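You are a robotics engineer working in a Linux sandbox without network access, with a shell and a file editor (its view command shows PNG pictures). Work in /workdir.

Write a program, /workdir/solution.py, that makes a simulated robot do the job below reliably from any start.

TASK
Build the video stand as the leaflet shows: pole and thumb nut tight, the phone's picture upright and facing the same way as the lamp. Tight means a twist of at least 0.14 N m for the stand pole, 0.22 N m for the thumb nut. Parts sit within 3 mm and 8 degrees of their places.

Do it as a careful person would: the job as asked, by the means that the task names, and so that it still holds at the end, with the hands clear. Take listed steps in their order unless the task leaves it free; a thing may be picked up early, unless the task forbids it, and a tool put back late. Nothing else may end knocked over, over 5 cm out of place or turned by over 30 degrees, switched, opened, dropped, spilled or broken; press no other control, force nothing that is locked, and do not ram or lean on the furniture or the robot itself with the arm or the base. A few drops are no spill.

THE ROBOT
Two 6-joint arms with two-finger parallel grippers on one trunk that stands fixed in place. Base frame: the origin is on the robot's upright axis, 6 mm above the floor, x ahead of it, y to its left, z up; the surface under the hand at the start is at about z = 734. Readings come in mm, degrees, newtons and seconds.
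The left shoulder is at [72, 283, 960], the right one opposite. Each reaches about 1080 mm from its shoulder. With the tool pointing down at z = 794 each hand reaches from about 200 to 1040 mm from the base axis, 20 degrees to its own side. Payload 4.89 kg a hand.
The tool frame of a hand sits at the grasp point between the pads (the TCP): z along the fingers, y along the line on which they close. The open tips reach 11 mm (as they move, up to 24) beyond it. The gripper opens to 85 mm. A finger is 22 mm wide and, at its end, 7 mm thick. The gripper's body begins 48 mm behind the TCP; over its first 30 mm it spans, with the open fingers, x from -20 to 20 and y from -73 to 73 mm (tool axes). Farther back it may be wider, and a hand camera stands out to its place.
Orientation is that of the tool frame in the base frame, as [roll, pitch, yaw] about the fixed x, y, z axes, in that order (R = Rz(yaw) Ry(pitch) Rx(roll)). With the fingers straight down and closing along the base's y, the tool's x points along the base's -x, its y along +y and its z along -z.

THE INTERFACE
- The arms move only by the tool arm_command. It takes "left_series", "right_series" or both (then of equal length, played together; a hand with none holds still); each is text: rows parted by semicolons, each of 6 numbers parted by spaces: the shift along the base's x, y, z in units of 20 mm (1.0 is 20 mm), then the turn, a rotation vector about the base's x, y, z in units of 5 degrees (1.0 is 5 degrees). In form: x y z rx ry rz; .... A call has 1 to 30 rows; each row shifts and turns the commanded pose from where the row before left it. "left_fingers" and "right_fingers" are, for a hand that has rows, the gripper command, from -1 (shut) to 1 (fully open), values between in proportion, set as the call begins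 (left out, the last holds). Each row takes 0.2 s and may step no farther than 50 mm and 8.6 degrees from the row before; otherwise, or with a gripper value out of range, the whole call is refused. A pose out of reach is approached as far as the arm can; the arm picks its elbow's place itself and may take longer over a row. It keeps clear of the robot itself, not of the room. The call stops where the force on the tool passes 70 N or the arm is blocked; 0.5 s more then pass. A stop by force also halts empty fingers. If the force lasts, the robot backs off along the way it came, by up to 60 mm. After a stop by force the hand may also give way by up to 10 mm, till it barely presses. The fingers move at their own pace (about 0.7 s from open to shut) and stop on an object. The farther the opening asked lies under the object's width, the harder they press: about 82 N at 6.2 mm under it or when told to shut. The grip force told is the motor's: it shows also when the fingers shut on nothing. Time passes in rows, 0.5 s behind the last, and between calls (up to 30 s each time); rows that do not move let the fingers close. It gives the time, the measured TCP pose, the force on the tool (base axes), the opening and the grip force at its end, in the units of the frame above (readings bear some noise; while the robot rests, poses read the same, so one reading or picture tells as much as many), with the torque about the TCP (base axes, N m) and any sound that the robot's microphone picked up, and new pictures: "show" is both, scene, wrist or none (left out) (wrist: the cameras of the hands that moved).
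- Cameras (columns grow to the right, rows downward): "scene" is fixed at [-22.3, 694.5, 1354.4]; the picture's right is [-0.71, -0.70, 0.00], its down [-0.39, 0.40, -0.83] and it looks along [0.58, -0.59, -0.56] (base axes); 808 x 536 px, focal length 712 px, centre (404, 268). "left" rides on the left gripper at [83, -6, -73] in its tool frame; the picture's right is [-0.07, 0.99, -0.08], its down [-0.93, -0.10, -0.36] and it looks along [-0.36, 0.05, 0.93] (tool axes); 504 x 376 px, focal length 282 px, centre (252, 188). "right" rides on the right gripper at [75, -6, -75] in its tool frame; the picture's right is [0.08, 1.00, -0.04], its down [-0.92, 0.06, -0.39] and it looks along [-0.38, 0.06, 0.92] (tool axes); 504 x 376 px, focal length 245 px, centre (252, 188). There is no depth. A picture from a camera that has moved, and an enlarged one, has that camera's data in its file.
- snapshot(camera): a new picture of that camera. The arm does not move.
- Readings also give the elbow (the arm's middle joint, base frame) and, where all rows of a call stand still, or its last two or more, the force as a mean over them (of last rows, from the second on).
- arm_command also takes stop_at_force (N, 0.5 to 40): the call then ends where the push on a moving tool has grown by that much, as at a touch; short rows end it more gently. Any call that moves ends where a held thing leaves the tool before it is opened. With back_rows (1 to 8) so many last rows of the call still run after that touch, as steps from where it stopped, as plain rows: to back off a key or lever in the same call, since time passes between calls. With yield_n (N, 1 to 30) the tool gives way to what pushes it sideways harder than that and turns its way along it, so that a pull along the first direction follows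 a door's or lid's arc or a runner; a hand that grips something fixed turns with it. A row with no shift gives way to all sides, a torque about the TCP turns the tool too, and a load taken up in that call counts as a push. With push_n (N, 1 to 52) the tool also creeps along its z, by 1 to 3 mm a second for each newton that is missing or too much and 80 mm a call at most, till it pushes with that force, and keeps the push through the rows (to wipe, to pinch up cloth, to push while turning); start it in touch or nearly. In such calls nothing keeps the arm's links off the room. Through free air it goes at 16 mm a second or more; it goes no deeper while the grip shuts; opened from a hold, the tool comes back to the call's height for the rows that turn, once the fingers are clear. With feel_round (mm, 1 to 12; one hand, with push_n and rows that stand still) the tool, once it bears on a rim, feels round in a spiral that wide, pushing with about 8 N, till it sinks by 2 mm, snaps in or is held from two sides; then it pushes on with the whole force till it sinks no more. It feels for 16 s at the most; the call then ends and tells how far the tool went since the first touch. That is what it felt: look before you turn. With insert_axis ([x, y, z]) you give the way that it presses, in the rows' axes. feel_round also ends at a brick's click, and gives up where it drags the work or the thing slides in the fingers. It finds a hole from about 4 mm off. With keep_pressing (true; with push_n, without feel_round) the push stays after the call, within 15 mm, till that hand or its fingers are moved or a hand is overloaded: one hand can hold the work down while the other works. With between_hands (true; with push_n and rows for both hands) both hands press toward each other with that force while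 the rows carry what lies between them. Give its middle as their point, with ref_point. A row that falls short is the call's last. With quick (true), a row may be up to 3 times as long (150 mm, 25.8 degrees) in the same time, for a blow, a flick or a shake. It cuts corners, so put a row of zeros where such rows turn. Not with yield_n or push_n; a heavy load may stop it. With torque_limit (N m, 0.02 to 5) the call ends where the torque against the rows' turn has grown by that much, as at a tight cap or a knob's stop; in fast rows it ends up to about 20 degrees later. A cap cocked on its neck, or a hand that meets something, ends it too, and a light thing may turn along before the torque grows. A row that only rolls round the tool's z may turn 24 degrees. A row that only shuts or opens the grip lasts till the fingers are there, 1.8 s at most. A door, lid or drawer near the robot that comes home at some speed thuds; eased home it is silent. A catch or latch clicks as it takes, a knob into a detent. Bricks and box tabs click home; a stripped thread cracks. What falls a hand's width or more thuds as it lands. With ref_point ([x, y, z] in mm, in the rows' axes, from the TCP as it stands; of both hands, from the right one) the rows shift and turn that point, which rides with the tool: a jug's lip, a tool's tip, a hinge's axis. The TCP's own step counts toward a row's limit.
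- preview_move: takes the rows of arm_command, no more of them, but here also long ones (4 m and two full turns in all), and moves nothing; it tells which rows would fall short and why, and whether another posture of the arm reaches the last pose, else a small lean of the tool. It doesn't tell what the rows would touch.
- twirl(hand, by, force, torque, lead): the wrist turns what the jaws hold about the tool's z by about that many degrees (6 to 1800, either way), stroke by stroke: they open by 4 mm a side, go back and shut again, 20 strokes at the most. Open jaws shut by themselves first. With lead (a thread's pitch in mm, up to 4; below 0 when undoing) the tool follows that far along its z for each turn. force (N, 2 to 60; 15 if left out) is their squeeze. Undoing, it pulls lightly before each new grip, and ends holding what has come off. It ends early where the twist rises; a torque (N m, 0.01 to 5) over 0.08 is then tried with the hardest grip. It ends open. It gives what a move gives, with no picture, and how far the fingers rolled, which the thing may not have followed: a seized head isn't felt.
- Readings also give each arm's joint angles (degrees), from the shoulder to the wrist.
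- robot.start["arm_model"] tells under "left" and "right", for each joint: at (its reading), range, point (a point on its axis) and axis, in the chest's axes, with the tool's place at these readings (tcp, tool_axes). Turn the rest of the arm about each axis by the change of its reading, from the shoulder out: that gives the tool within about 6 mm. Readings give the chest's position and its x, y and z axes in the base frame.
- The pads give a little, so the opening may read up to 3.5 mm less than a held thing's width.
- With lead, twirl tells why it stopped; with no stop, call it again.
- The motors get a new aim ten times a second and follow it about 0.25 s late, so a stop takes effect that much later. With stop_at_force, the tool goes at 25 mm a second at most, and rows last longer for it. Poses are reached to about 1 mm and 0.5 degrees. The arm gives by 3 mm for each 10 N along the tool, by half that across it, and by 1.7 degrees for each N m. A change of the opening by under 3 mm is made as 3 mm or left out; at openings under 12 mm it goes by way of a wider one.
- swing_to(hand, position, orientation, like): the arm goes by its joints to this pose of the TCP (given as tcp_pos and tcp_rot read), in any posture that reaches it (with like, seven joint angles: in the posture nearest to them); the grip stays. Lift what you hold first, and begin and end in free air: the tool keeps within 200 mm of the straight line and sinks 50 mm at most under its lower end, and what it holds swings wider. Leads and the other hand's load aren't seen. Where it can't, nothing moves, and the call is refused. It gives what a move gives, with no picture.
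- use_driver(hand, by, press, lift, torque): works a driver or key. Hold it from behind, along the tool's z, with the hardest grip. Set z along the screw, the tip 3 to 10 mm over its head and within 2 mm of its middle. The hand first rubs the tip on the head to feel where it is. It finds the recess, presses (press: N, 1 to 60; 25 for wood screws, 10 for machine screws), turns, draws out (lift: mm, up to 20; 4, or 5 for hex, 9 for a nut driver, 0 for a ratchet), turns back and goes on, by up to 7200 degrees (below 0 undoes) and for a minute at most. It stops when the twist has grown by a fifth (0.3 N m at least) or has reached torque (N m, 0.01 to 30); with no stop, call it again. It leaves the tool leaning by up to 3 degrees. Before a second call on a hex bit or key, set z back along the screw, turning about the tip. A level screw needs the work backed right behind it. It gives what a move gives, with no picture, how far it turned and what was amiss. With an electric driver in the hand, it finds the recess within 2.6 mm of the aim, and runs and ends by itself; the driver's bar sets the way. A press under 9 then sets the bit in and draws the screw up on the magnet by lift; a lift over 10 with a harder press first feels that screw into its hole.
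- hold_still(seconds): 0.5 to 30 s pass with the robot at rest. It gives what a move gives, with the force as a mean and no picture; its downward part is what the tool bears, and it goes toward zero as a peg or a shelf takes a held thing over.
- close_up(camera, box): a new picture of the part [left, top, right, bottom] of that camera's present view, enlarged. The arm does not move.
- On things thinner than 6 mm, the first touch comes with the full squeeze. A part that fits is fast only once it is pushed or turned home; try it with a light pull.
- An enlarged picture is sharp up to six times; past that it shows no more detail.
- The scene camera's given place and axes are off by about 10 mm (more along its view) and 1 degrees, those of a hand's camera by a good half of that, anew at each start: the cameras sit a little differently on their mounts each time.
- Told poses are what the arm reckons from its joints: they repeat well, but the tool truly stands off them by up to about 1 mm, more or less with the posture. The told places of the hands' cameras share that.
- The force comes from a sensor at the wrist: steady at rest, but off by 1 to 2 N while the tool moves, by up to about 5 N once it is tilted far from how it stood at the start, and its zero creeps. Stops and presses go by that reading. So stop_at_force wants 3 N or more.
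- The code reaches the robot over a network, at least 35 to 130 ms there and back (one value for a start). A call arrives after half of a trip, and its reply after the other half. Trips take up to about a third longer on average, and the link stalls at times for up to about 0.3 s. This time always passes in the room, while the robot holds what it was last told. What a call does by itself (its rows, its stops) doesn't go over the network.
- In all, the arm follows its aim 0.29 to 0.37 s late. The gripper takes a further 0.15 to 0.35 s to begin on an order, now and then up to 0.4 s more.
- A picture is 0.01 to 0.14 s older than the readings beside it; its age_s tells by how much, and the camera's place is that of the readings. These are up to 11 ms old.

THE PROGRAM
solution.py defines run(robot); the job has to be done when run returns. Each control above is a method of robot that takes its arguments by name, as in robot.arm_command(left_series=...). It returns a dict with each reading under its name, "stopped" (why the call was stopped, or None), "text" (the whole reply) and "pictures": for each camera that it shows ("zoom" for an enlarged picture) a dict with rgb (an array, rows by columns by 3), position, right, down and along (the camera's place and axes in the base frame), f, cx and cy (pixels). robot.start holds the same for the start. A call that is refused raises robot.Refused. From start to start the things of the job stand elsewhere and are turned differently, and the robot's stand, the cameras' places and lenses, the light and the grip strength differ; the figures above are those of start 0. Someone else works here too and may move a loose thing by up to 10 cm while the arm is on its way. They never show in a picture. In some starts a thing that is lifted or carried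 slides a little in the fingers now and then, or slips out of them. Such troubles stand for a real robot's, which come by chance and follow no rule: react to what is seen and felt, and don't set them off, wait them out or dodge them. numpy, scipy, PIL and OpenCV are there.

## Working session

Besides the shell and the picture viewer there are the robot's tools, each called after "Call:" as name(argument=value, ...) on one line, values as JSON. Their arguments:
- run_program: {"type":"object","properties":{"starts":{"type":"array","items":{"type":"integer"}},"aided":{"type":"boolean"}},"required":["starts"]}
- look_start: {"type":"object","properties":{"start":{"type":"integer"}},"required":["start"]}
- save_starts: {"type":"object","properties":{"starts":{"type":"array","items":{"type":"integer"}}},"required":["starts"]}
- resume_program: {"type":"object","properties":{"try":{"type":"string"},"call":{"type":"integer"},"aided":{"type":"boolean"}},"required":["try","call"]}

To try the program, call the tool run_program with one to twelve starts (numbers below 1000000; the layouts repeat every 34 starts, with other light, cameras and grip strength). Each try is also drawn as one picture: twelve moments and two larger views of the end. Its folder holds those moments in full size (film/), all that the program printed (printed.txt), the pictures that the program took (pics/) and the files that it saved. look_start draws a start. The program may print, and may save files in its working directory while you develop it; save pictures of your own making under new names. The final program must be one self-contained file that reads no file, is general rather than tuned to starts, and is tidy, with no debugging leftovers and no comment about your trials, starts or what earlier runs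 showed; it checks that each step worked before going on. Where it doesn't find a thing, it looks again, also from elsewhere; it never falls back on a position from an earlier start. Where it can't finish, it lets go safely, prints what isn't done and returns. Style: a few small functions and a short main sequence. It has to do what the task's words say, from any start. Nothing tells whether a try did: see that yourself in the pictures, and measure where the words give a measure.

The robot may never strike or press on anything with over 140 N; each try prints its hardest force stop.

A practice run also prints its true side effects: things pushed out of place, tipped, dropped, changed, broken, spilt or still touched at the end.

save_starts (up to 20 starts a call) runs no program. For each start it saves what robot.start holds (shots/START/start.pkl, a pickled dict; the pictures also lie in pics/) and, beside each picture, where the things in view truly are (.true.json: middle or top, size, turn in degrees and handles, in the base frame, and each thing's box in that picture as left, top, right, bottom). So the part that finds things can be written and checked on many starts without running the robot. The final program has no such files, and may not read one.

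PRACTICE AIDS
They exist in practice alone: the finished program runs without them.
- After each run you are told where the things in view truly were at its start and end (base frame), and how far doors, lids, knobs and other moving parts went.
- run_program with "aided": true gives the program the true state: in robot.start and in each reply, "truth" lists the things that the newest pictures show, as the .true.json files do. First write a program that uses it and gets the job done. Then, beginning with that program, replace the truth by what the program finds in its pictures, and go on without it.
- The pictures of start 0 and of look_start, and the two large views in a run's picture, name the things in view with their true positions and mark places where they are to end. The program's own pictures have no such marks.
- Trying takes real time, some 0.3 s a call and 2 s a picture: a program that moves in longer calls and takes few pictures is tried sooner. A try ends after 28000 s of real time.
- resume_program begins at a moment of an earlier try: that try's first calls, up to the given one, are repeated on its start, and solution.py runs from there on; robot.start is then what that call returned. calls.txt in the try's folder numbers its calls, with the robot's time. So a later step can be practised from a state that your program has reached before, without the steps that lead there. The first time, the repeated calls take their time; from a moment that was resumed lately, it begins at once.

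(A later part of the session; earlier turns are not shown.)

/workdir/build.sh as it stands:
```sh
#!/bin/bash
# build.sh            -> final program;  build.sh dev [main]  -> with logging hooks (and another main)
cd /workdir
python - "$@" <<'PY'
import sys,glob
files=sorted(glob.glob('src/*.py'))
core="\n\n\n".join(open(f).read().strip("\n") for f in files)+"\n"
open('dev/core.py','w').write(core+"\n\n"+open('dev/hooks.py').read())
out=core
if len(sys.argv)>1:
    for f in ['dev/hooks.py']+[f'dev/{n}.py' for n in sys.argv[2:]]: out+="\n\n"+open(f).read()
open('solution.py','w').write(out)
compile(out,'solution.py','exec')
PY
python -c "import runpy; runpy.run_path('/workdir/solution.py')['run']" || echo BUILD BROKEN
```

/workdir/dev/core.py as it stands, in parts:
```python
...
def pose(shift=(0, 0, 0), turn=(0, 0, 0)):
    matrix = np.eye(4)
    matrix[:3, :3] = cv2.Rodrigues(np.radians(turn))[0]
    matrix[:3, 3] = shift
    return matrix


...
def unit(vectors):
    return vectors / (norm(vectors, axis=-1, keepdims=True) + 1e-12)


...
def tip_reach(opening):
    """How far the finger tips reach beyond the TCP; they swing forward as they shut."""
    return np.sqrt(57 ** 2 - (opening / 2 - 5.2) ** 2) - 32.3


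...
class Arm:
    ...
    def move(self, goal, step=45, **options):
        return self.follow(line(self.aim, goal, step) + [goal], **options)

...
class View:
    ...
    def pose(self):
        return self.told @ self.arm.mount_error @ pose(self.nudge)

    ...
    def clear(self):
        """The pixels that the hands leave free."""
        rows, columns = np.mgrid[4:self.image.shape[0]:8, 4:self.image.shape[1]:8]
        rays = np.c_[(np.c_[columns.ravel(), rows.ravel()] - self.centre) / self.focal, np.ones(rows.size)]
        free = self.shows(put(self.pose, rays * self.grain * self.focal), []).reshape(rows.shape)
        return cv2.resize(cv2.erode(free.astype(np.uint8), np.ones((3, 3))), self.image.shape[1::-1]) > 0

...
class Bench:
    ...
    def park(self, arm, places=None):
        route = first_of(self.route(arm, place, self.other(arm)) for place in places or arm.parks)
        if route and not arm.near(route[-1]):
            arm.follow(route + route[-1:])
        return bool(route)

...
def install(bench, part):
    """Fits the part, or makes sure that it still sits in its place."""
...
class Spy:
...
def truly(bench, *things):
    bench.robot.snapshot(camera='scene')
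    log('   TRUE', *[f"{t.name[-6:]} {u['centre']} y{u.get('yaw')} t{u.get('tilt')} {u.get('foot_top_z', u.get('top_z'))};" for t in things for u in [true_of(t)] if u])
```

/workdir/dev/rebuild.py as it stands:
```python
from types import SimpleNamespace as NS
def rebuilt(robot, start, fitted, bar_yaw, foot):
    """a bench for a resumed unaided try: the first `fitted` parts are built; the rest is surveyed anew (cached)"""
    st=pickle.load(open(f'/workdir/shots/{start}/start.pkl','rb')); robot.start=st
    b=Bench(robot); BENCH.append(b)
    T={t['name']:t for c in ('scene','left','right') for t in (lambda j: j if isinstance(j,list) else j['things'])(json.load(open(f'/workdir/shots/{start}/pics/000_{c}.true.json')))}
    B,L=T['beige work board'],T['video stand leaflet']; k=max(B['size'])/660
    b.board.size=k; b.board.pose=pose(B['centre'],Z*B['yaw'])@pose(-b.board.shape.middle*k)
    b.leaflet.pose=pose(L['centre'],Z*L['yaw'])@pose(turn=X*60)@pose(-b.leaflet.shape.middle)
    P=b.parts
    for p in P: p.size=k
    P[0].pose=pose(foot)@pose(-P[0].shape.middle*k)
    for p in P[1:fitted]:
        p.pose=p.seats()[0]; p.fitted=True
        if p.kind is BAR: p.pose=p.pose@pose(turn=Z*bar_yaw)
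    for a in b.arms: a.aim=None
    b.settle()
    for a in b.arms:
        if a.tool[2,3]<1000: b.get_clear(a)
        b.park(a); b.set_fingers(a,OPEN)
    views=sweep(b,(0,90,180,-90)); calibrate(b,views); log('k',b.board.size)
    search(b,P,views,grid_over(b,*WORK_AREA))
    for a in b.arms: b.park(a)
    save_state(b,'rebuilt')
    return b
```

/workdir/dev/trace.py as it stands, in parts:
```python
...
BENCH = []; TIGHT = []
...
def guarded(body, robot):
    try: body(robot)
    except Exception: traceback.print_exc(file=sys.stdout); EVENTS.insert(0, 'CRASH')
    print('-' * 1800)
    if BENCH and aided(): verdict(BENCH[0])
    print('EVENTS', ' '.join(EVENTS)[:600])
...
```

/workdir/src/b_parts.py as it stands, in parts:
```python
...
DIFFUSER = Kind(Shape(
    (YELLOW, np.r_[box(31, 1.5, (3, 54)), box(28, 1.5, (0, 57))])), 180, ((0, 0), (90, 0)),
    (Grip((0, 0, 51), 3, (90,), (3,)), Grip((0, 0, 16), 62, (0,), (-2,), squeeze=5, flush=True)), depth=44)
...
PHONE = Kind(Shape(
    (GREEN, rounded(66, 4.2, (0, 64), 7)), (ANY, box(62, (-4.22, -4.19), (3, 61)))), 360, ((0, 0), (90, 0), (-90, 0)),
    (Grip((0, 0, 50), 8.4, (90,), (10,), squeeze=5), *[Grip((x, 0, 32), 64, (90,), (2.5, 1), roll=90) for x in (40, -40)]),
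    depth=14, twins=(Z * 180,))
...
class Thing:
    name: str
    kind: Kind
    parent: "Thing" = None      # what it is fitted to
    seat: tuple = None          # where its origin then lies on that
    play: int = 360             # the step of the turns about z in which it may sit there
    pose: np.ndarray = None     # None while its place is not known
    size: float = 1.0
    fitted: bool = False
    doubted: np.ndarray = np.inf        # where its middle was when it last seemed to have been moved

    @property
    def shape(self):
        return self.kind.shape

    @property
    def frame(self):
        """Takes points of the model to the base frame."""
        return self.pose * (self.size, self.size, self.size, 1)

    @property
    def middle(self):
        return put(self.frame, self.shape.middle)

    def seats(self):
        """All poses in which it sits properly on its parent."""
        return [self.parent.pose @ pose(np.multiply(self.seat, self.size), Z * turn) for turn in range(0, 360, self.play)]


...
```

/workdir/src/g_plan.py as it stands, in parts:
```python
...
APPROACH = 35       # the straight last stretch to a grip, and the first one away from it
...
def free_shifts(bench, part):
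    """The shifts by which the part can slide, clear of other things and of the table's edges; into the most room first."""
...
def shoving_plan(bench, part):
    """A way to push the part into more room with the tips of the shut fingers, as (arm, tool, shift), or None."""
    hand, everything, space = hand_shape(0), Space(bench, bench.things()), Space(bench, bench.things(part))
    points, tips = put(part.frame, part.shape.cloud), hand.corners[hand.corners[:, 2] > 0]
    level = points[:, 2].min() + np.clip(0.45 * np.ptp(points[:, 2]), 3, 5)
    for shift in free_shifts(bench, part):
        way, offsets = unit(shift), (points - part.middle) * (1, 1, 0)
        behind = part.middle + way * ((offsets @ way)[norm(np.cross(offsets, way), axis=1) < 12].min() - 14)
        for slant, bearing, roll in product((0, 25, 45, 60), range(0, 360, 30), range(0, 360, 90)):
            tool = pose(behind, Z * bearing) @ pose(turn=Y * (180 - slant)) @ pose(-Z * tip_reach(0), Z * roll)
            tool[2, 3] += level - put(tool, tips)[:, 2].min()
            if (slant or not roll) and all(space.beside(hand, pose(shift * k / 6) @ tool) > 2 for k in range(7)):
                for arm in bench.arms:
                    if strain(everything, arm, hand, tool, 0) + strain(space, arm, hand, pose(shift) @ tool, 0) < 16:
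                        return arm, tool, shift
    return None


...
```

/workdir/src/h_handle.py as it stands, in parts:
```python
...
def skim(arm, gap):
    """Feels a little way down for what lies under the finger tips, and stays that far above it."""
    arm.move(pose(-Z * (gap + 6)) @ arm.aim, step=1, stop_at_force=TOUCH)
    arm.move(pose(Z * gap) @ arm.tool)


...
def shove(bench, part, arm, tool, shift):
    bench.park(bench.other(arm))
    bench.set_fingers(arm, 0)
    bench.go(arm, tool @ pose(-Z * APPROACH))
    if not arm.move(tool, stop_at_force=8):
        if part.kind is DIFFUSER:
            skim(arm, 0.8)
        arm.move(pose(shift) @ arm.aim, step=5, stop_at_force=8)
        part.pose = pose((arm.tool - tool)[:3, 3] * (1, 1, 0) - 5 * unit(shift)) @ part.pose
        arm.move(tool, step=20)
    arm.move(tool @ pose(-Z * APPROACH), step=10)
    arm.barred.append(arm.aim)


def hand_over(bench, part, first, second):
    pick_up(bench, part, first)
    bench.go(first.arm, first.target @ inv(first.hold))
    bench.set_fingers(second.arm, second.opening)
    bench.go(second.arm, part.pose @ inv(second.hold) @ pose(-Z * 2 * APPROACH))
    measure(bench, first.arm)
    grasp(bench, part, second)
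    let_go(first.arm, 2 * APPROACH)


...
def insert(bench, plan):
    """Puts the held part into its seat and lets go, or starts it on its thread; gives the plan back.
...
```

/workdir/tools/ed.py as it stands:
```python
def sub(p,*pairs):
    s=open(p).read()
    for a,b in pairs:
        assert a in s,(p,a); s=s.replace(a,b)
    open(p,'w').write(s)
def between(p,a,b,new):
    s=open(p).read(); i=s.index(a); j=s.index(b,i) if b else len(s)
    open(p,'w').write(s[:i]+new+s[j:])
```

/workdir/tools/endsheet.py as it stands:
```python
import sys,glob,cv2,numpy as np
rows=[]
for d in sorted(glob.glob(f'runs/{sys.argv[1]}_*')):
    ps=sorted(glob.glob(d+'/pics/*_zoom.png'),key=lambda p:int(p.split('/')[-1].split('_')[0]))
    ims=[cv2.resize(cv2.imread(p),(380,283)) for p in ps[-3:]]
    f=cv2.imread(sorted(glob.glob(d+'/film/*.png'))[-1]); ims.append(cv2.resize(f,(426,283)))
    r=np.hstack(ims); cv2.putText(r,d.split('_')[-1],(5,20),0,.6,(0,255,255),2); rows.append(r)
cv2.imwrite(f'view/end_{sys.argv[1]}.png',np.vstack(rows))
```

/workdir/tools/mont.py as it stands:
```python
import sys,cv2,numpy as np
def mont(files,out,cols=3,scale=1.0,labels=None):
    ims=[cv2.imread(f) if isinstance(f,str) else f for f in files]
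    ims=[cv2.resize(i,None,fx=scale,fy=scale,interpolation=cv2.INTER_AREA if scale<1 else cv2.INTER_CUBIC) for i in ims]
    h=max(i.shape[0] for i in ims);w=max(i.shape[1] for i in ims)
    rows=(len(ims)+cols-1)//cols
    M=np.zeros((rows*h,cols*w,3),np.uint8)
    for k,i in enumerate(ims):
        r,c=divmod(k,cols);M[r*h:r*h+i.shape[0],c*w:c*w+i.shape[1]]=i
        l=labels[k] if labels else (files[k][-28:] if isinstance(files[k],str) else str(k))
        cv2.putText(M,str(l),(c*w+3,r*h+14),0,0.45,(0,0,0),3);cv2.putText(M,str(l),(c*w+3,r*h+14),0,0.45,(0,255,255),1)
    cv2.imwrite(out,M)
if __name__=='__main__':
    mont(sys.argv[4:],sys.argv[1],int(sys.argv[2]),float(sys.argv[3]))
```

Call:
run_program(starts=[463715,441553,192124,244735,457691])

```text
start 463715: the program ran to its end; ended at 1482 s after 741 calls; force stops 0; side effects: none; picture: runs/064_start463715/film.png
truly, at the start (base frame, mm): stand foot middle [569.0, -53.0, 759.0], turned -2.0 degrees; cross bar middle [431.0, -38.0, 751.0], turned 73.0 degrees; riser middle [674.0, -40.0, 764.0], turned 105.0 degrees; riser middle [618.0, -267.0, 764.0], turned 66.0 degrees; phone cradle middle [626.0, 72.0, 760.0], turned -20.0 degrees; demo phone middle [572.0, -303.0, 776.0], turned 77.0 degrees; video lamp middle [775.0, 200.0, 762.0], turned 155.0 degrees; amber diffuser middle [392.0, -195.0, 773.0], turned -103.0 degrees; lamp battery middle [613.0, -167.0, 773.0], turned 19.0 degrees; microphone holder middle [438.0, -239.0, 762.0], turned 144.0 degrees; microphone middle [425.0, -417.0, 765.0], turned 128.0 degrees; windscreen middle [607.0, -358.0, 763.0]; thumb nut middle [531.0, 258.0, 753.0], turned -114.0 degrees; video stand leaflet middle [837.0, -168.0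, 866.0], turned -108.0 degrees; beige work board middle [534.0, -59.0, 746.0], turned -103.0 degrees
truly, at the end (base frame, mm): stand foot middle [569.0, -54.0, 759.0], turned 3.0 degrees; cross bar middle [557.0, -71.0, 826.0], turned -35.0 degrees; riser middle [654.0, -113.0, 841.0], turned 146.0 degrees; riser middle [484.0, 4.0, 841.0], turned 55.0 degrees; phone cradle middle [542.0, -93.0, 837.0], turned -35.0 degrees; demo phone middle [542.0, -92.0, 870.0], turned -35.0 degrees; video lamp middle [487.0, 8.0, 878.0], turned -34.0 degrees; amber diffuser middle [480.0, -3.0, 893.0], turned 145.0 degrees; lamp battery middle [493.0, 16.0, 893.0], turned 145.0 degrees; microphone holder middle [654.0, -113.0, 866.0], turned 149.0 degrees; microphone middle [654.0, -113.0, 898.0], turned 128.0 degrees; windscreen middle [654.0, -113.0, 923.0]; stand pole middle [569.0, -54.0, 802.0], turned -3.0 degrees; thumb nut middle [569.0, -54.0, 840.0], turned 91.0 degrees
The stand pole is in its place.
The cross bar is in its place.
The thumb nut is in its place.
The lamp's riser is in its place.
The microphone's riser is in its place.
The phone cradle is in its place.
The microphone holder is in its place.
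The video lamp is in its place.
The microphone is in its place.
The amber diffuser is in its place.
The lamp battery is in its place.
The windscreen is in its place.
The demo phone is in its place.
The amber diffuser is in its place.
The lamp battery is in its place.
The windscreen is in its place.
The demo phone is in its place.
The video stand is built.

start 441553: the program ran to its end; ended at 1620 s after 800 calls; force stops 0; side effects: none; picture: runs/064_start441553/film.png
truly, at the start (base frame, mm): stand foot middle [692.0, -46.0, 762.0], turned -81.0 degrees; cross bar middle [564.0, -48.0, 754.0], turned 69.0 degrees; riser middle [603.0, -364.0, 768.0], turned 154.0 degrees; riser middle [612.0, -181.0, 768.0], turned 55.0 degrees; phone cradle middle [592.0, 217.0, 764.0], turned -20.0 degrees; demo phone middle [673.0, -326.0, 780.0], turned 77.0 degrees; video lamp middle [855.0, 116.0, 765.0], turned -3.0 degrees; amber diffuser middle [491.0, -218.0, 776.0], turned -103.0 degrees; lamp battery middle [526.0, -443.0, 765.0], turned -79.0 degrees; microphone holder middle [771.0, -114.0, 765.0], turned -165.0 degrees; microphone middle [715.0, 45.0, 780.0], turned 129.0 degrees; windscreen middle [719.0, -312.0, 766.0]; stand pole middle [834.0, 200.0, 761.0], turned -92.0 degrees; thumb nut middle [644.0, 73.0, 756.0], turned -115.0 degrees; beige work board middle [634.0, -80.0, 749.0], turned -103.0 degrees
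truly, at the end (base frame, mm): stand foot middle [693.0, -46.0, 762.0], turned -81.0 degrees; cross bar middle [688.0, -66.0, 831.0], turned -17.0 degrees; riser middle [594.0, -15.0, 845.0], turned 163.0 degrees; riser middle [794.0, -77.0, 845.0], turned 72.0 degrees; phone cradle middle [680.0, -92.0, 841.0], turned -14.0 degrees; demo phone middle [679.0, -92.0, 875.0], turned -14.0 degrees; video lamp middle [596.0, -11.0, 883.0], turned -17.0 degrees; amber diffuser middle [592.0, -23.0, 898.0], turned 163.0 degrees; lamp battery middle [598.0, -1.0, 898.0], turned -17.0 degrees; microphone holder middle [794.0, -77.0, 871.0], turned -19.0 degrees; microphone middle [795.0, -77.0, 903.0], turned 122.0 degrees; windscreen middle [795.0, -77.0, 928.0]; stand pole middle [693.0, -46.0, 806.0], turned -12.0 degrees; thumb nut middle [693.0, -46.0, 844.0], turned 116.0 degrees
The stand pole is in its place.
The cross bar is in its place.
The thumb nut is in its place.
The lamp's riser is in its place.
The microphone's riser is in its place.
The phone cradle is in its place.
The microphone holder is in its place.
The video lamp is in its place.
The microphone is in its place.
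The amber diffuser is in its place.
The lamp battery is in its place.
The windscreen is in its place.
The demo phone is in its place.
The amber diffuser is in its place.
The lamp battery is in its place.
The windscreen is in its place.
The demo phone is in its place.
The video stand is built.

start 192124: the program ran to its end; ended at 1758 s after 899 calls; force stops 0; side effects: none; picture: runs/064_start192124/film.png
truly, at the start (base frame, mm): stand foot middle [628.0, -7.0, 760.0], turned -88.0 degrees; cross bar middle [480.0, 3.0, 753.0], turned -89.0 degrees; riser middle [651.0, 163.0, 766.0], turned 114.0 degrees; riser middle [682.0, -218.0, 755.0], turned 54.0 degrees; phone cradle middle [758.0, -18.0, 751.0], turned -104.0 degrees; demo phone middle [593.0, -225.0, 777.0], turned 81.0 degrees; video lamp middle [562.0, 343.0, 764.0], turned 110.0 degrees; amber diffuser middle [439.0, -130.0, 774.0], turned -102.0 degrees; lamp battery middle [355.0, -248.0, 763.0], turned 21.0 degrees; microphone holder middle [606.0, -365.0, 749.0], turned 174.0 degrees; microphone middle [568.0, -290.0, 778.0], turned -136.0 degrees; windscreen middle [710.0, -307.0, 753.0]; stand pole middle [570.0, 217.0, 759.0], turned -11.0 degrees; thumb nut middle [626.0, 105.0, 755.0], turned -50.0 degrees; beige work board middle [571.0, 2.0, 748.0], turned -102.0 degrees; video stand leaflet middle [928.0, -112.0, 869.0], turned -99.0 degrees
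truly, at the end (base frame, mm): stand foot middle [629.0, -8.0, 760.0], turned -89.0 degrees; cross bar middle [614.0, 3.0, 825.0], turned -125.0 degrees; riser middle [573.0, -88.0, 838.0], turned 145.0 degrees; riser middle [686.0, 72.0, 838.0], turned 55.0 degrees; phone cradle middle [593.0, 18.0, 835.0], turned -125.0 degrees; demo phone middle [594.0, 18.0, 866.0], turned -125.0 degrees; video lamp middle [690.0, 70.0, 874.0], turned -125.0 degrees; amber diffuser middle [681.0, 77.0, 888.0], turned -125.0 degrees; lamp battery middle [698.0, 64.0, 888.0], turned 55.0 degrees; microphone holder middle [573.0, -88.0, 863.0], turned -127.0 degrees; microphone middle [573.0, -88.0, 892.0], turned -141.0 degrees; windscreen middle [573.0, -88.0, 916.0]; stand pole middle [629.0, -7.0, 802.0], turned 153.0 degrees; thumb nut middle [629.0, -7.0, 838.0], turned 168.0 degrees
Trying again: the stand pole slipped out of the fingers.
The stand pole is in its place.
The cross bar is in its place.
Trying again: the left hand found no way to its goal.
The thumb nut is in its place.
The lamp's riser is in its place.
The microphone's riser is in its place.
The phone cradle is in its place.
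The microphone holder is in its place.
The video lamp is in its place.
The microphone is in its place.
The amber diffuser is in its place.
Trying again: the lamp battery is not fast in its place.
The lamp battery is in its place.
The windscreen is in its place.
The demo phone is in its place.
The amber diffuser is in its place.
The lamp battery is in its place.
The windscreen is in its place.
The demo phone is in its place.
The video stand is built.

start 244735: the program ran to its end; ended at 1462 s after 721 calls; force stops 0; side effects: none; picture: runs/064_start244735/film.png
truly, at the start (base frame, mm): stand foot middle [705.0, -80.0, 768.0], turned 133.0 degrees; cross bar middle [562.0, -86.0, 760.0], turned -70.0 degrees; riser middle [487.0, 146.0, 774.0], turned 135.0 degrees; riser middle [766.0, -214.0, 774.0], turned -35.0 degrees; phone cradle middle [684.0, 120.0, 770.0], turned 146.0 degrees; demo phone middle [765.0, -320.0, 786.0], turned 96.0 degrees; video lamp middle [741.0, 305.0, 761.0], turned -138.0 degrees; amber diffuser middle [557.0, -276.0, 783.0], turned -84.0 degrees; lamp battery middle [799.0, -328.0, 783.0], turned 87.0 degrees; microphone holder middle [706.0, -188.0, 772.0], turned -45.0 degrees; microphone middle [713.0, -496.0, 775.0], turned -56.0 degrees; windscreen middle [656.0, -427.0, 772.0]; stand pole middle [450.0, 87.0, 759.0], turned -43.0 degrees; thumb nut middle [779.0, -167.0, 762.0], turned -15.0 degrees; beige work board middle [648.0, -99.0, 755.0], turned -84.0 degrees
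truly, at the end (base frame, mm): stand foot middle [707.0, -80.0, 768.0], turned 153.0 degrees; cross bar middle [693.0, -65.0, 837.0], turned -137.0 degrees; riser middle [784.0, -10.0, 852.0], turned 135.0 degrees; riser middle [630.0, -152.0, 852.0], turned -47.0 degrees; phone cradle middle [675.0, -46.0, 848.0], turned -138.0 degrees; demo phone middle [765.0, -320.0, 786.0], turned 96.0 degrees; video lamp middle [787.0, -13.0, 890.0], turned -137.0 degrees; amber diffuser middle [592.0, -273.0, 756.0], turned -84.0 degrees; lamp battery middle [799.0, -328.0, 783.0], turned 87.0 degrees; microphone holder middle [630.0, -151.0, 877.0], turned -137.0 degrees; microphone middle [630.0, -151.0, 909.0], turned -51.0 degrees; windscreen middle [656.0, -426.0, 772.0]; stand pole middle [707.0, -80.0, 813.0], turned 161.0 degrees; thumb nut middle [707.0, -80.0, 851.0], turned -107.0 degrees
The stand pole is in its place.
The cross bar is in its place.
The thumb nut is in its place.
The lamp's riser is in its place.
The microphone's riser is in its place.
The phone cradle is in its place.
The microphone holder is in its place.
The video lamp is in its place.
The microphone is in its place.
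Trying again: the amber diffuser slipped out of the fingers.
Trying again: no grip on the amber diffuser is within reach.
Trying again: no grip on the amber diffuser is within reach.
Trying again: no grip on the amber diffuser is within reach.
Trying again: no grip on the amber diffuser is within reach.
Trying again: no grip on the amber diffuser is within reach.
Trying again: no grip on the amber diffuser is within reach.
Trying again: no grip on the amber diffuser is within reach.
Trying again: no grip on the amber diffuser is within reach.
Trying again: no grip on the amber diffuser is within reach.
Stopped: the amber diffuser could not be fitted. Not fitted: amber diffuser, lamp battery, windscreen, demo phone

start 457691: the program ran to its end; ended at 1786 s after 859 calls; force stops 0; side effects: none; picture: runs/064_start457691/film.png
truly, at the start (base frame, mm): stand foot middle [522.0, 82.0, 759.0], turned -85.0 degrees; cross bar middle [410.0, 87.0, 751.0], turned 105.0 degrees; riser middle [694.0, -63.0, 753.0], turned -57.0 degrees; riser middle [537.0, -124.0, 764.0], turned 100.0 degrees; phone cradle middle [494.0, 244.0, 760.0], turned -17.0 degrees; demo phone middle [599.0, -143.0, 776.0], turned 93.0 degrees; video lamp middle [588.0, 437.0, 762.0], turned -142.0 degrees; amber diffuser middle [411.0, -88.0, 772.0], turned -97.0 degrees; lamp battery middle [429.0, -245.0, 773.0], turned -74.0 degrees; microphone holder middle [641.0, -141.0, 762.0], turned 115.0 degrees; microphone middle [566.0, -220.0, 776.0], turned -14.0 degrees; windscreen middle [375.0, -192.0, 763.0]; stand pole middle [361.0, 493.0, 746.0], turned 73.0 degrees; thumb nut middle [610.0, 239.0, 753.0], turned 116.0 degrees; beige work board middle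 [496.0, 75.0, 746.0], turned -87.0 degrees; video stand leaflet middle [849.0, 109.0, 866.0], turned -94.0 degrees
truly, at the end (base frame, mm): stand foot middle [524.0, 81.0, 759.0], turned -86.0 degrees; cross bar middle [509.0, 67.0, 825.0], turned -48.0 degrees; riser middle [592.0, 6.0, 839.0], turned -48.0 degrees; riser middle [456.0, 156.0, 839.0], turned 132.0 degrees; phone cradle middle [490.0, 50.0, 835.0], turned -47.0 degrees; demo phone middle [489.0, 50.0, 868.0], turned -47.0 degrees; video lamp middle [459.0, 159.0, 876.0], turned -48.0 degrees; amber diffuser middle [450.0, 150.0, 890.0], turned 132.0 degrees; lamp battery middle [466.0, 165.0, 890.0], turned -48.0 degrees; microphone holder middle [592.0, 6.0, 864.0], turned 40.0 degrees; microphone middle [592.0, 6.0, 895.0], turned -23.0 degrees; windscreen middle [593.0, 7.0, 919.0]; stand pole middle [524.0, 81.0, 801.0], turned 151.0 degrees; thumb nut middle [524.0, 81.0, 839.0], turned 21.0 degrees
The stand pole is in its place.
The cross bar is in its place.
The thumb nut is in its place.
The lamp's riser is in its place.
The microphone's riser is in its place.
The phone cradle is in its place.
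The microphone holder is in its place.
The video lamp is in its place.
The microphone is in its place.
The amber diffuser is in its place.
The lamp battery is in its place.
The windscreen is in its place.
The demo phone is in its place.
The amber diffuser is in its place.
The lamp battery is in its place.
The windscreen is in its place.
The demo phone is in its place.
The video stand is built.
```

View /workdir/runs/064_start244735/film.png

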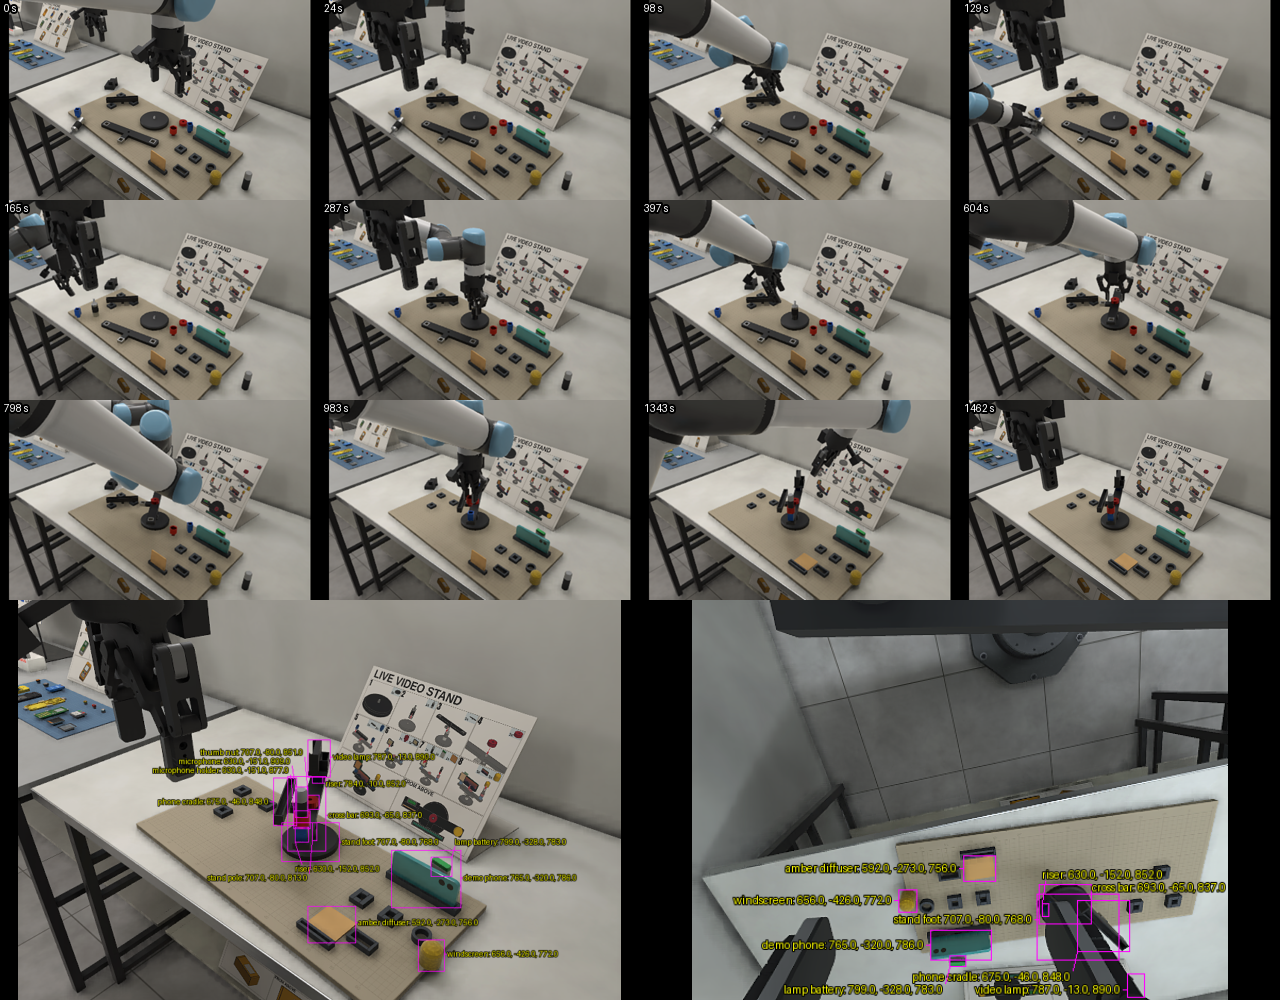

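```bash
cd /workdir; python tools/endsheet.py 064; grep -n -i "stop\|thud\|left the" runs/064_start244735/calls.txt | cut -c1-200 | tail; sed -n 500,600p runs/064_start244735/calls.txt | awk '{printf "%s:%s:%s ", $1,$2,substr($4,1,5)}'; ls runs/064_start244735/pics | tail -5; cat tools/sheet2.py; cat dev/off.py
```

```text
500:1100.3:arm_c 501:1102.0:arm_c 502:1102.1:close 503:1102.2:close 504:1104.3:arm_c 505:1106.7:arm_c 506:1107.8:hold_ 507:1107.9:close 508:1111.9:arm_c 509:1113.0:hold_ 510:1113.0:close 511:1117.3:arm_c 512:1118.4:hold_ 513:1118.5:close 514:1122.3:arm_c 515:1123.4:hold_ 516:1123.4:close 517:1127.7:arm_c 518:1129.5:arm_c 519:1132.2:arm_c 520:1133.3:hold_ 521:1133.4:close 522:1134.5:arm_c 523:1135.7:arm_c 524:1136.8:arm_c 525:1137.9:arm_c 526:1140.0:arm_c 527:1142.1:arm_c 528:1144.2:arm_c 529:1147.8:arm_c 530:1148.9:hold_ 531:1152.9:arm_c 532:1154.0:hold_ 533:1154.1:close 534:1154.2:close 535:1156.6:arm_c 536:1160.8:arm_c 537:1162.2:arm_c 538:1163.9:arm_c 539:1164.0:close 540:1164.0:close 541:1166.2:arm_c 542:1168.2:arm_c 543:1169.3:hold_ 544:1169.4:close 545:1173.2:arm_c 546:1174.3:hold_ 547:1174.3:close 548:1177.8:arm_c 549:1178.9:hold_ 550:1179.0:close 551:1182.8:arm_c 552:1183.9:hold_ 553:1184.0:close 554:1188.5:arm_c 555:1190.4:arm_c 556:1195.8:arm_c 557:1196.9:hold_ 558:1197.0:close 559:1198.1:arm_c 560:1199.2:arm_c 561:1200.3:arm_c 562:1201.5:arm_c 563:1203.6:arm_c 564:1204.9:arm_c 565:1207.2:arm_c 566:1209.1:arm_c 567:1213.1:arm_c 568:1214.2:hold_ 569:1214.3:close 570:1218.1:arm_c 571:1219.2:hold_ 572:1219.3:close 573:1222.9:arm_c 574:1224.0:hold_ 575:1224.1:close 576:1227.9:arm_c 577:1228.9:hold_ 578:1229.0:close 579:1235.5:arm_c 580:1238.7:arm_c 581:1239.7:hold_ 582:1239.8:close 583:1239.9:close 584:1240.0:close 585:1240.1:close 586:1244.3:arm_c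 587:1245.4:hold_ 588:1245.5:close 589:1245.6:close 590:1245.7:close 591:1245.8:close 592:1252.6:arm_c 593:1253.7:arm_c 594:1254.8:hold_ 595:1254.9:close 596:1255.0:close 597:1255.1:close 598:1255.2:close 599:1259.4:arm_c 600:1262.5:arm_c 763_zoom.png
766_zoom.json
766_zoom.png
769_zoom.json
769_zoom.png
import sys,glob,cv2,numpy as np
d=glob.glob(f'runs/{sys.argv[1]}*')[0]; out=sys.argv[2]; ids=sys.argv[3:]
ims=[]
for i in ids:
    p=glob.glob(f'{d}/pics/{int(i):03d}_*.png')[0]
    im=cv2.resize(cv2.imread(p),(390,291)); cv2.putText(im,i,(5,20),0,.6,(0,255,255),2); ims.append(im)
while len(ims)%4: ims.append(ims[0]*0)
cv2.imwrite(f'view/{out}.png',np.vstack([np.hstack(ims[k:k+4]) for k in range(0,len(ims),4)]))
import os; os.environ["OFFLINE"]="1"
import sys,glob; sys.path[:0]=['/workdir/dev','/workdir/tools']
import core
from core import *
from mont import mont
from types import SimpleNamespace as NS
def unpack(b,packed):
    out=[]
    for p in packed:
        arm=b.arms[p['side']=='right']; arm.white=np.ones(3); arm.mount_error=p['mount_error']
        t=p['told']
        v=View(arm,dict(right=t[:3,0],down=t[:3,1],along=t[:3,2],position=t[:3,3],f=p['focal'],cx=p['centre'][0]+.5,cy=p['centre'][1]+.5),cv2.imdecode(p['png'],1),p['grain']*p['focal'],[(hand_shape(o),f) for o,f in p['hands']])
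        out.append(v)
    return out
def survey_of(s):
    f=sorted(glob.glob(f'/workdir/runs/*_start{s}/survey.pkl'))[-1]
    d=pickle.load(open(f,'rb')); b=Bench(NS(start=d['start'])); b.board.pose,b.board.size=d['board']
    return b,unpack(b,d['views']),d['truth']
def calibrated(s):
    b,views,truth=survey_of(s); calibrate(b,views); return b,views,truth
HAVE=sorted({int(f.split('start')[1].split('/')[0]) for f in glob.glob('/workdir/runs/01[1-9]_*/survey.pkl')+glob.glob('/workdir/runs/0[2-9]?_*/survey.pkl')+glob.glob('/workdir/runs/[1-9]??_*/survey.pkl')})
def crops(b,views,p,n=5,r=40,zoom=3):
    out=[]
    for v in sorted([v for v in views if v.shows(p[None],[])[0]],key=lambda v:norm(v.eye-p)/v.focal)[:n]:
        im=overlay(v,b.things(),b.things(),zoom); u=v.project(p)*zoom
        out.append(cv2.getRectSubPix(im,(2*r*zoom,2*r*zoom),(float(u[0]),float(u[1]))))
    return out+[np.zeros((8,8,3),np.uint8)]*(n-len(out))
def measured(f):
    d=pickle.load(open(f,'rb')); t=d['things']; run=f.rsplit('/',1)[0]
    st=pickle.load(open(sorted(glob.glob(run+'/state_*.pkl'))[0],'rb')); b=Bench(NS(start=st['start']))
    by={x.name:x for x in (b.board,b.leaflet,*b.parts)}
    for n,p,s in d['others']+t: by[n].pose,by[n].size=p,s
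    views=unpack(b,d['views']); part=by[t[0][0]]; group=[by[x[0]] for x in t[1:]]
    i=int(np.argmin([norm(h[1][:3,3]-part.middle) for h in views[0].hands]))
    return b,views,part,group,views[0].hands[i][1],i
def from_pics(run,state,a,z):
    """views rebuilt from the run's pictures a..z: list of (number, view, wide)"""
    b=load_state(NS(Refused=KeyboardInterrupt),f'/workdir/runs/{run}/state_{state}.pkl'); P=[]
    for f in glob.glob(f'/workdir/runs/{run}/pics/*_zoom.png'):
        n=int(f.split('/')[-1].split('_')[0])
        if a<=n<=z: P.append(dict(json.load(open(f[:-3]+'json')),n=n,file=f))
    P.sort(key=lambda p:p['n']); out=[]
    def rgb(p): return cv2.imread(p['file'])[...,::-1]
    while P:
        p=P[0]; wide=len(P)>3 and norm(np.subtract(P[3]['position'],p['position']))<1
        arm=min(b.arms,key=lambda a:abs(p['f']/2-a.focal)) if wide else b.arms[int(p['position'][1]<-50)]
        hands=[(hand_shape(85),camera_pose(p)@inv(arm.mount))]
        if wide:
            im=joined(*(joined(rgb(u),rgb(l)).swapaxes(0,1) for u,l in (P[:2],P[2:4]))).swapaxes(0,1)
            out.append((p['n'],View(arm,p,im,1.5*arm.focal,hands),True)); P=P[4:]
        else: out.append((p['n'],View(arm,p,rgb(p),220,hands),False)); P=P[1:]
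    return b,out
def pics_of(run,n,k=2):
    """numbers of the first and last of the k pictures that end with call n"""
    calls=[int(l.split()[0]) for l in open(f'/workdir/runs/{run}/calls.txt') if 'close_up' in l]
    nums=sorted(int(f.split('/')[-1].split('_')[0]) for f in glob.glob(f'/workdir/runs/{run}/pics/*_zoom.png'))
    i=calls.index(n)-len(calls); return nums[i-k+1],nums[i]
```

Call:
save_starts(starts=[244735])

```text
shots/244735: start.pkl, pics/000_scene.true.json, pics/000_right.true.json, pics/000_left.true.json
```

```bash
cd /workdir && python - <<'EOF'
import sys; sys.path.insert(0,'tools')
from ed import sub
sub('src/b_parts.py',("""    def seats(self):""","""    @property
    def lies_flat(self):
        return self.kind in (DIFFUSER, PHONE) and abs(self.pose[2, 1]) > 0.9

    def seats(self):"""))
sub('src/g_plan.py',('''    """A way to push the part into more room with the tips of the shut fingers, as (arm, tool, shift), or None."""
''','''    """A way to slide the part into more room with the tips of the shut fingers, as (arm, tool, shift), or None.

    They start behind it, or over it if it lies flat.
    """
'''),
("""    level = points[:, 2].min() + np.clip(0.45 * np.ptp(points[:, 2]), 3, 5)
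    for shift in free_shifts(bench, part):
        way, offsets = unit(shift), (points - part.middle) * (1, 1, 0)
        behind = part.middle + way * ((offsets @ way)[norm(np.cross(offsets, way), axis=1) < 12].min() - 14)
        for slant, bearing, roll in product((0, 25, 45, 60), range(0, 360, 30), range(0, 360, 90)):
            tool = pose(behind, Z * bearing) @ pose(turn=Y * (180 - slant)) @ pose(-Z * tip_reach(0), Z * roll)
""","""    offsets = (points - part.middle) * (1, 1, 0)
    level = points[norm(offsets, axis=1) < 18, 2].max() + 3 if part.lies_flat else points[:, 2].min() + 5
    for shift in free_shifts(bench, part):
        way = unit(shift)
        behind = 0 if part.lies_flat else way * ((offsets @ way)[norm(np.cross(offsets, way), axis=1) < 12].min() - 14)
        for slant, bearing, roll in product((0, 25, 45, 60), range(0, 360, 30), range(0, 360, 90)):
            tool = pose(part.middle + behind, Z * bearing) @ pose(turn=Y * (180 - slant)) @ pose(-Z * tip_reach(0), Z * roll)
"""))
sub('src/h_handle.py',("""    if not arm.move(tool, stop_at_force=8):
        if part.kind is DIFFUSER:
            skim(arm, 0.8)
        arm.move(pose(shift) @ arm.aim, step=5, stop_at_force=8)
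        part.pose = pose((arm.tool - tool)[:3, 3] * (1, 1, 0) - 5 * unit(shift)) @ part.pose
        arm.move(tool, step=20)
    arm.move(tool @ pose(-Z * APPROACH), step=10)
    arm.barred.append(arm.aim)
""","""    arm.barred.append(arm.aim)
    met_something = arm.move(tool, stop_at_force=8)
    if part.lies_flat:
        skim(arm, 0)
        arm.move(pose(shift) @ arm.aim, step=5, push_n=5)
        part.pose = pose(shift) @ part.pose
    elif not met_something:
        arm.move(pose(shift) @ arm.aim, step=5, stop_at_force=8)
        part.pose = pose((arm.tool - tool)[:3, 3] * (1, 1, 0) - 5 * unit(shift)) @ part.pose
        arm.move(tool, step=20)
    arm.move(arm.aim @ pose(-Z * APPROACH), step=10)
"""))
EOF
cat > dev/main_z.py <<'EOF'
def body(robot):
    b=rebuilt(robot,244735,10,-137,(707,-80,768))
    for p in b.parts[10:11]:
        install(b,p); truly(b,p)
    for a in 2*b.arms: b.park(a)
    BENCH.clear()
def run(robot): guarded(body, Spy(robot))
EOF
./build.sh dev trace rebuild main_z; cat dev/mc.py; sed -n 80,120p dev/trace.py
```

```text
"""Monte Carlo: a part lies at random at its turn."""
from fake import *
def scatter(b,part,rng):
    while True:
        tilt=[t for t in part.kind.rests if part.kind is LAMP or t[0]%90==0 and t[1]%90==0 and not (t==(0,0) and part.kind in (CRADLE,HOLDER,DIFFUSER))]
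        tilt=tilt[rng.integers(len(tilt))]
        att=pose(turn=Z*rng.uniform(0,360))@pose(turn=(*tilt,0)); c=put(att,part.shape.corners*part.size)
        at=put(inv(b.board.frame),b.parts[0].middle)*(1,1,0)+np.r_[rng.normal(0,85,2),0]; place=b.ground(put(b.board.frame,at))
        part.pose=pose(place-np.r_[c[:,:2].mean(0),c[:,2].min()])@att
        sp=Space(b,b.things(part))
        if sp.beside(part.shape,part.frame)>1 and sp.under(part.shape,part.frame)>-.5 and all(t.shape.gap(put(inv(t.frame),part.middle[None]))[0]>0 for t in b.things(part)): return tilt,at[:2].round()
for seed in map(int,sys.argv[1:]):
    rng=np.random.default_rng(seed); s=rng.integers(25); b=layout(s); i=3+seed%11
    for p in b.parts[1:i]:
        p.pose=roomiest(b,p)[0] if p.kind is BAR else p.seats()[0]; p.fitted=True
    for a in b.arms: a.aim=a.tool=a.parks[0]; a.joints=a.solve(a.tool)
    part=b.parts[i]; tilt,at=scatter(b,part,rng); d=norm((part.middle-b.parts[0].middle)[:2]); o=one(b,part)
    t=' '.join(o).replace('!! Trying again: ','!').replace(' hand found no way to its goal.',' noway').replace('no grip on the '+part.name+' is within reach.','nogrip')
    if '!' in t or 'SHOVE' in t or t.count('DOWN')>2 or 'CRASH' in t: print(seed,s,part.name,tilt,at,'foot %.0f'%d,'FAIL' if 'FAIL' in t else '',t[:110],t[-4:],flush=True)
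def _mo(arm, goal, step=45, **o):
    r = _move(arm, goal, step, **o)
    if step == 1: feel(arm, '     pull', goal)
    if sys._getframe(1).f_code.co_name == 'press_home' and o:
        feel(arm, '      press %s' % bool(r), goal); BENCH[0].robot.snapshot(camera=BENCH[0].other(arm).side); aided() and truly(BENCH[0], BENCH[0].parts[9], BENCH[0].parts[12])
    return r
Arm.move = _mo

def _ct(r, b, arm, slack):
    part = arm.load; feel(arm, '   caught %s rise %.1f roll %.0f' % (bool(r), (part.pose - part.seats()[0])[2, 3], arm.roll), on_axis(arm, part)); aided() and truly(b, part.parent, part)
    r or EVENTS.append(f'c{Spy.n} uncaught')
traced('catch_thread', lambda b, arm, slack: log('   start roll %.0f lean %.1f slack %.1f' % (arm.roll, lean(arm.tool), slack)), _ct)
traced('locate_tower', lambda b, t: save_state(b, 'tower'), lambda r, b, t: aided() and report(b, *t))
traced('take_down', lambda b, p: (EVENTS.append(f'c{Spy.n} take_down'), save_state(b, 'down_' + short(p))), lambda r, b, p: aided() and truly(b, p, p.parent, p.parent.parent))
```

Call:
resume_program(try="064_start244735", call=569, aided=true)

```text
start 244735: the program ran to its end; ended at 1215 s after 3 calls; force stops 0; side effects: none; picture: runs/066_start244735/film.png
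truly, at the start (base frame, mm): stand foot middle [705.0, -80.0, 768.0], turned 133.0 degrees; cross bar middle [562.0, -86.0, 760.0], turned -70.0 degrees; riser middle [487.0, 146.0, 774.0], turned 135.0 degrees; riser middle [766.0, -214.0, 774.0], turned -35.0 degrees; phone cradle middle [684.0, 120.0, 770.0], turned 146.0 degrees; demo phone middle [765.0, -320.0, 786.0], turned 96.0 degrees; video lamp middle [741.0, 305.0, 761.0], turned -138.0 degrees; amber diffuser middle [557.0, -276.0, 783.0], turned -84.0 degrees; lamp battery middle [799.0, -328.0, 783.0], turned 87.0 degrees; microphone holder middle [706.0, -188.0, 772.0], turned -45.0 degrees; microphone middle [713.0, -496.0, 775.0], turned -56.0 degrees; windscreen middle [656.0, -427.0, 772.0]; stand pole middle [450.0, 87.0, 759.0], turned -43.0 degrees; thumb nut middle [779.0, -167.0, 762.0], turned -15.0 degrees; beige work board middle [648.0, -99.0, 755.0], turned -84.0 degrees
truly, at the end (base frame, mm): stand foot middle [707.0, -80.0, 768.0], turned 153.0 degrees; cross bar middle [693.0, -65.0, 837.0], turned -137.0 degrees; riser middle [784.0, -10.0, 852.0], turned 135.0 degrees; riser middle [630.0, -152.0, 852.0], turned -47.0 degrees; phone cradle middle [675.0, -46.0, 848.0], turned -138.0 degrees; demo phone middle [765.0, -320.0, 786.0], turned 96.0 degrees; video lamp middle [787.0, -13.0, 890.0], turned -137.0 degrees; amber diffuser middle [592.0, -273.0, 756.0], turned -84.0 degrees; lamp battery middle [799.0, -328.0, 783.0], turned 87.0 degrees; microphone holder middle [630.0, -151.0, 877.0], turned -137.0 degrees; microphone middle [630.0, -151.0, 909.0], turned -51.0 degrees; windscreen middle [656.0, -426.0, 772.0]; stand pole middle [707.0, -80.0, 813.0], turned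 161.0 degrees; thumb nut middle [707.0, -80.0, 851.0], turned -107.0 degrees; beige work board middle [649.0, -99.0, 755.0], turned -84.0 degrees; video stand leaflet middle [1004.0, -103.0, 875.0], turned -90.0 degrees
recent call last):
  File "solution.py", line 2008, in guarded
    try: body(robot)
         ~~~~^^^^^^^
  File "solution.py", line 2075, in body
    b=rebuilt(robot,244735,10,-137,(707,-80,768))
  File "solution.py", line 2053, in rebuilt
    B,L=T['beige work board'],T['video stand leaflet']; k=max(B['size'])/660
                              ~^^^^^^^^^^^^^^^^^^^^^^^
KeyError: 'video stand leaflet'
-----------------------------------------------------------------------------------------------------------------------------------------------------------------------------------------------------------------------------------------------------------------------------------------------------------------------------------------------------------------------------------------------------------------------------------------------------------------------------------------------------------------------------------------------------------------------------------------------------------------------------------------------------------------------------------------------------------------------------------------------------------------------------------------------------------------------------------------------------------------------------------------------------------------------------------------------------------------------------------------------------------------------------------------------------------------------------------------------------------------------------------------------------------------------------------------------------------------------------------------------------------------------------------------------------------------------------------------------------------------------------------------------------------------------------------------------------------------------------------------------------------------------------------------------------------------------------------------------------------------------------------------------------------------------------------------------------------------------------------------------------------------------------------------------------------------------------------------------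-------------------------
[ 1274|   1|c3] VERDICT BAD ['stand pole?', 'cross bar?', 'thumb nut?', "lamp's riser?", "microphone's riser?", 'phone cradle?', 'microphone holder?', 'video lamp?', 'microphone?', 'amber diffuser?', 'lamp battery?', 'windscreen?', 'demo phone?'] | turns [None, None, None] were []
EVENTS CRASH
```

```bash
cd /workdir && python - <<'EOF'
import sys; sys.path.insert(0,'tools')
from ed import sub
sub('dev/rebuild.py',("bar_yaw, foot):","bar_yaw, foot, leaflet=None):"),("T['video stand leaflet']; k=","T.get('video stand leaflet',leaflet); k="))
sub('dev/main_z.py',("(707,-80,768))","(707,-80,768),dict(centre=[1004,-103,875],yaw=-90))"))
EOF
./build.sh dev trace rebuild main_z
```

```text
(no output)
```

Call:
resume_program(try="064_start244735", call=569, aided=true)

```text
start 244735: the program ran to its end; ended at 3003 s after 867 calls; force stops 0; side effects: none; picture: runs/067_start244735/film.png
truly, at the start (base frame, mm): stand foot middle [705.0, -80.0, 768.0], turned 133.0 degrees; cross bar middle [562.0, -86.0, 760.0], turned -70.0 degrees; riser middle [487.0, 146.0, 774.0], turned 135.0 degrees; riser middle [766.0, -214.0, 774.0], turned -35.0 degrees; phone cradle middle [684.0, 120.0, 770.0], turned 146.0 degrees; demo phone middle [765.0, -320.0, 786.0], turned 96.0 degrees; video lamp middle [741.0, 305.0, 761.0], turned -138.0 degrees; amber diffuser middle [557.0, -276.0, 783.0], turned -84.0 degrees; lamp battery middle [799.0, -328.0, 783.0], turned 87.0 degrees; microphone holder middle [706.0, -188.0, 772.0], turned -45.0 degrees; microphone middle [713.0, -496.0, 775.0], turned -56.0 degrees; windscreen middle [656.0, -427.0, 772.0]; stand pole middle [450.0, 87.0, 759.0], turned -43.0 degrees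; thumb nut middle [779.0, -167.0, 762.0], turned -15.0 degrees; beige work board middle [648.0, -99.0, 755.0], turned -84.0 degrees
truly, at the end (base frame, mm): stand foot middle [707.0, -80.0, 768.0], turned 153.0 degrees; cross bar middle [693.0, -65.0, 837.0], turned -137.0 degrees; riser middle [784.0, -10.0, 852.0], turned 135.0 degrees; riser middle [630.0, -151.0, 852.0], turned -47.0 degrees; phone cradle middle [675.0, -46.0, 848.0], turned -138.0 degrees; demo phone middle [765.0, -320.0, 786.0], turned 96.0 degrees; video lamp middle [787.0, -13.0, 890.0], turned -137.0 degrees; amber diffuser middle [595.0, -270.0, 756.0], turned -84.0 degrees; lamp battery middle [799.0, -328.0, 783.0], turned 87.0 degrees; microphone holder middle [630.0, -151.0, 877.0], turned -137.0 degrees; microphone middle [630.0, -151.0, 909.0], turned -51.0 degrees; windscreen middle [656.0, -426.0, 772.0]; stand pole middle [707.0, -80.0, 813.0], turned 161.0 degrees; thumb nut middle [707.0, -80.0, 851.0], turned -107.0 degrees; beige work board middle [649.0, -99.0, 755.0], turned -84.0 degrees; video stand leaflet middle [1004.0, -103.0, 875.0], turned -90.0 degrees
----------------------------------------------------------------------------------------------------------------------------------------------------------------------------------------------------------------------------------------------------------------------------------------------------------------------------------------------------------------------------------------------------------------------------------------------------------------------------------------------------------------------------------------------------------------------------------------------------------------------------------------------------------------------------------------------------------------------------------------------------------------------------------------------------------------------------------------------------------------------------------------------------------------------------------------------------------------------------------------------------------------------------------------------------------------------------------------------------------------------------------------------------------------------------------------------------------------------------------------------------------------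-------------------------------------------------------------------------------------------------------------------------------------------------------------------------------------------------------------------------------------------------------------------------------------------------------------------------------------------------------------------------------------------------------------------------------------------------------------------------------------------------------------
[ 1953| 197|c867] VERDICT BAD ['amber diffuser', 'lamp battery', 'windscreen', 'demo phone?'] | fuser 355.9/90 ttery 331.3/0 creen 319.7/0 yaw 0 turns [153.0, 161.0, -107.0] were []
EVENTS CRASH c59 shove c76 shove c92 shove c108 shove c124 the amber diffuser can't be taken the way it has to go in. c136 shove c152 shove c168 shove c184 shove c200 the amber diffuser can't be taken the way it has to go in. c212 shove c228 shove c244 shove c261 shove c279 the amber diffuser can't be taken the way it has to go in. c291 shove c308 shove c326 shove c342 shove c358 the amber diffuser can't be taken the way it has to go in. c370 shove c386 shove c403 shove c419 shove c435 the amber diffuser can't be taken the way it has to go in. c447 shove c463 shove c480 shove c498 shove c514 the ambe
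```

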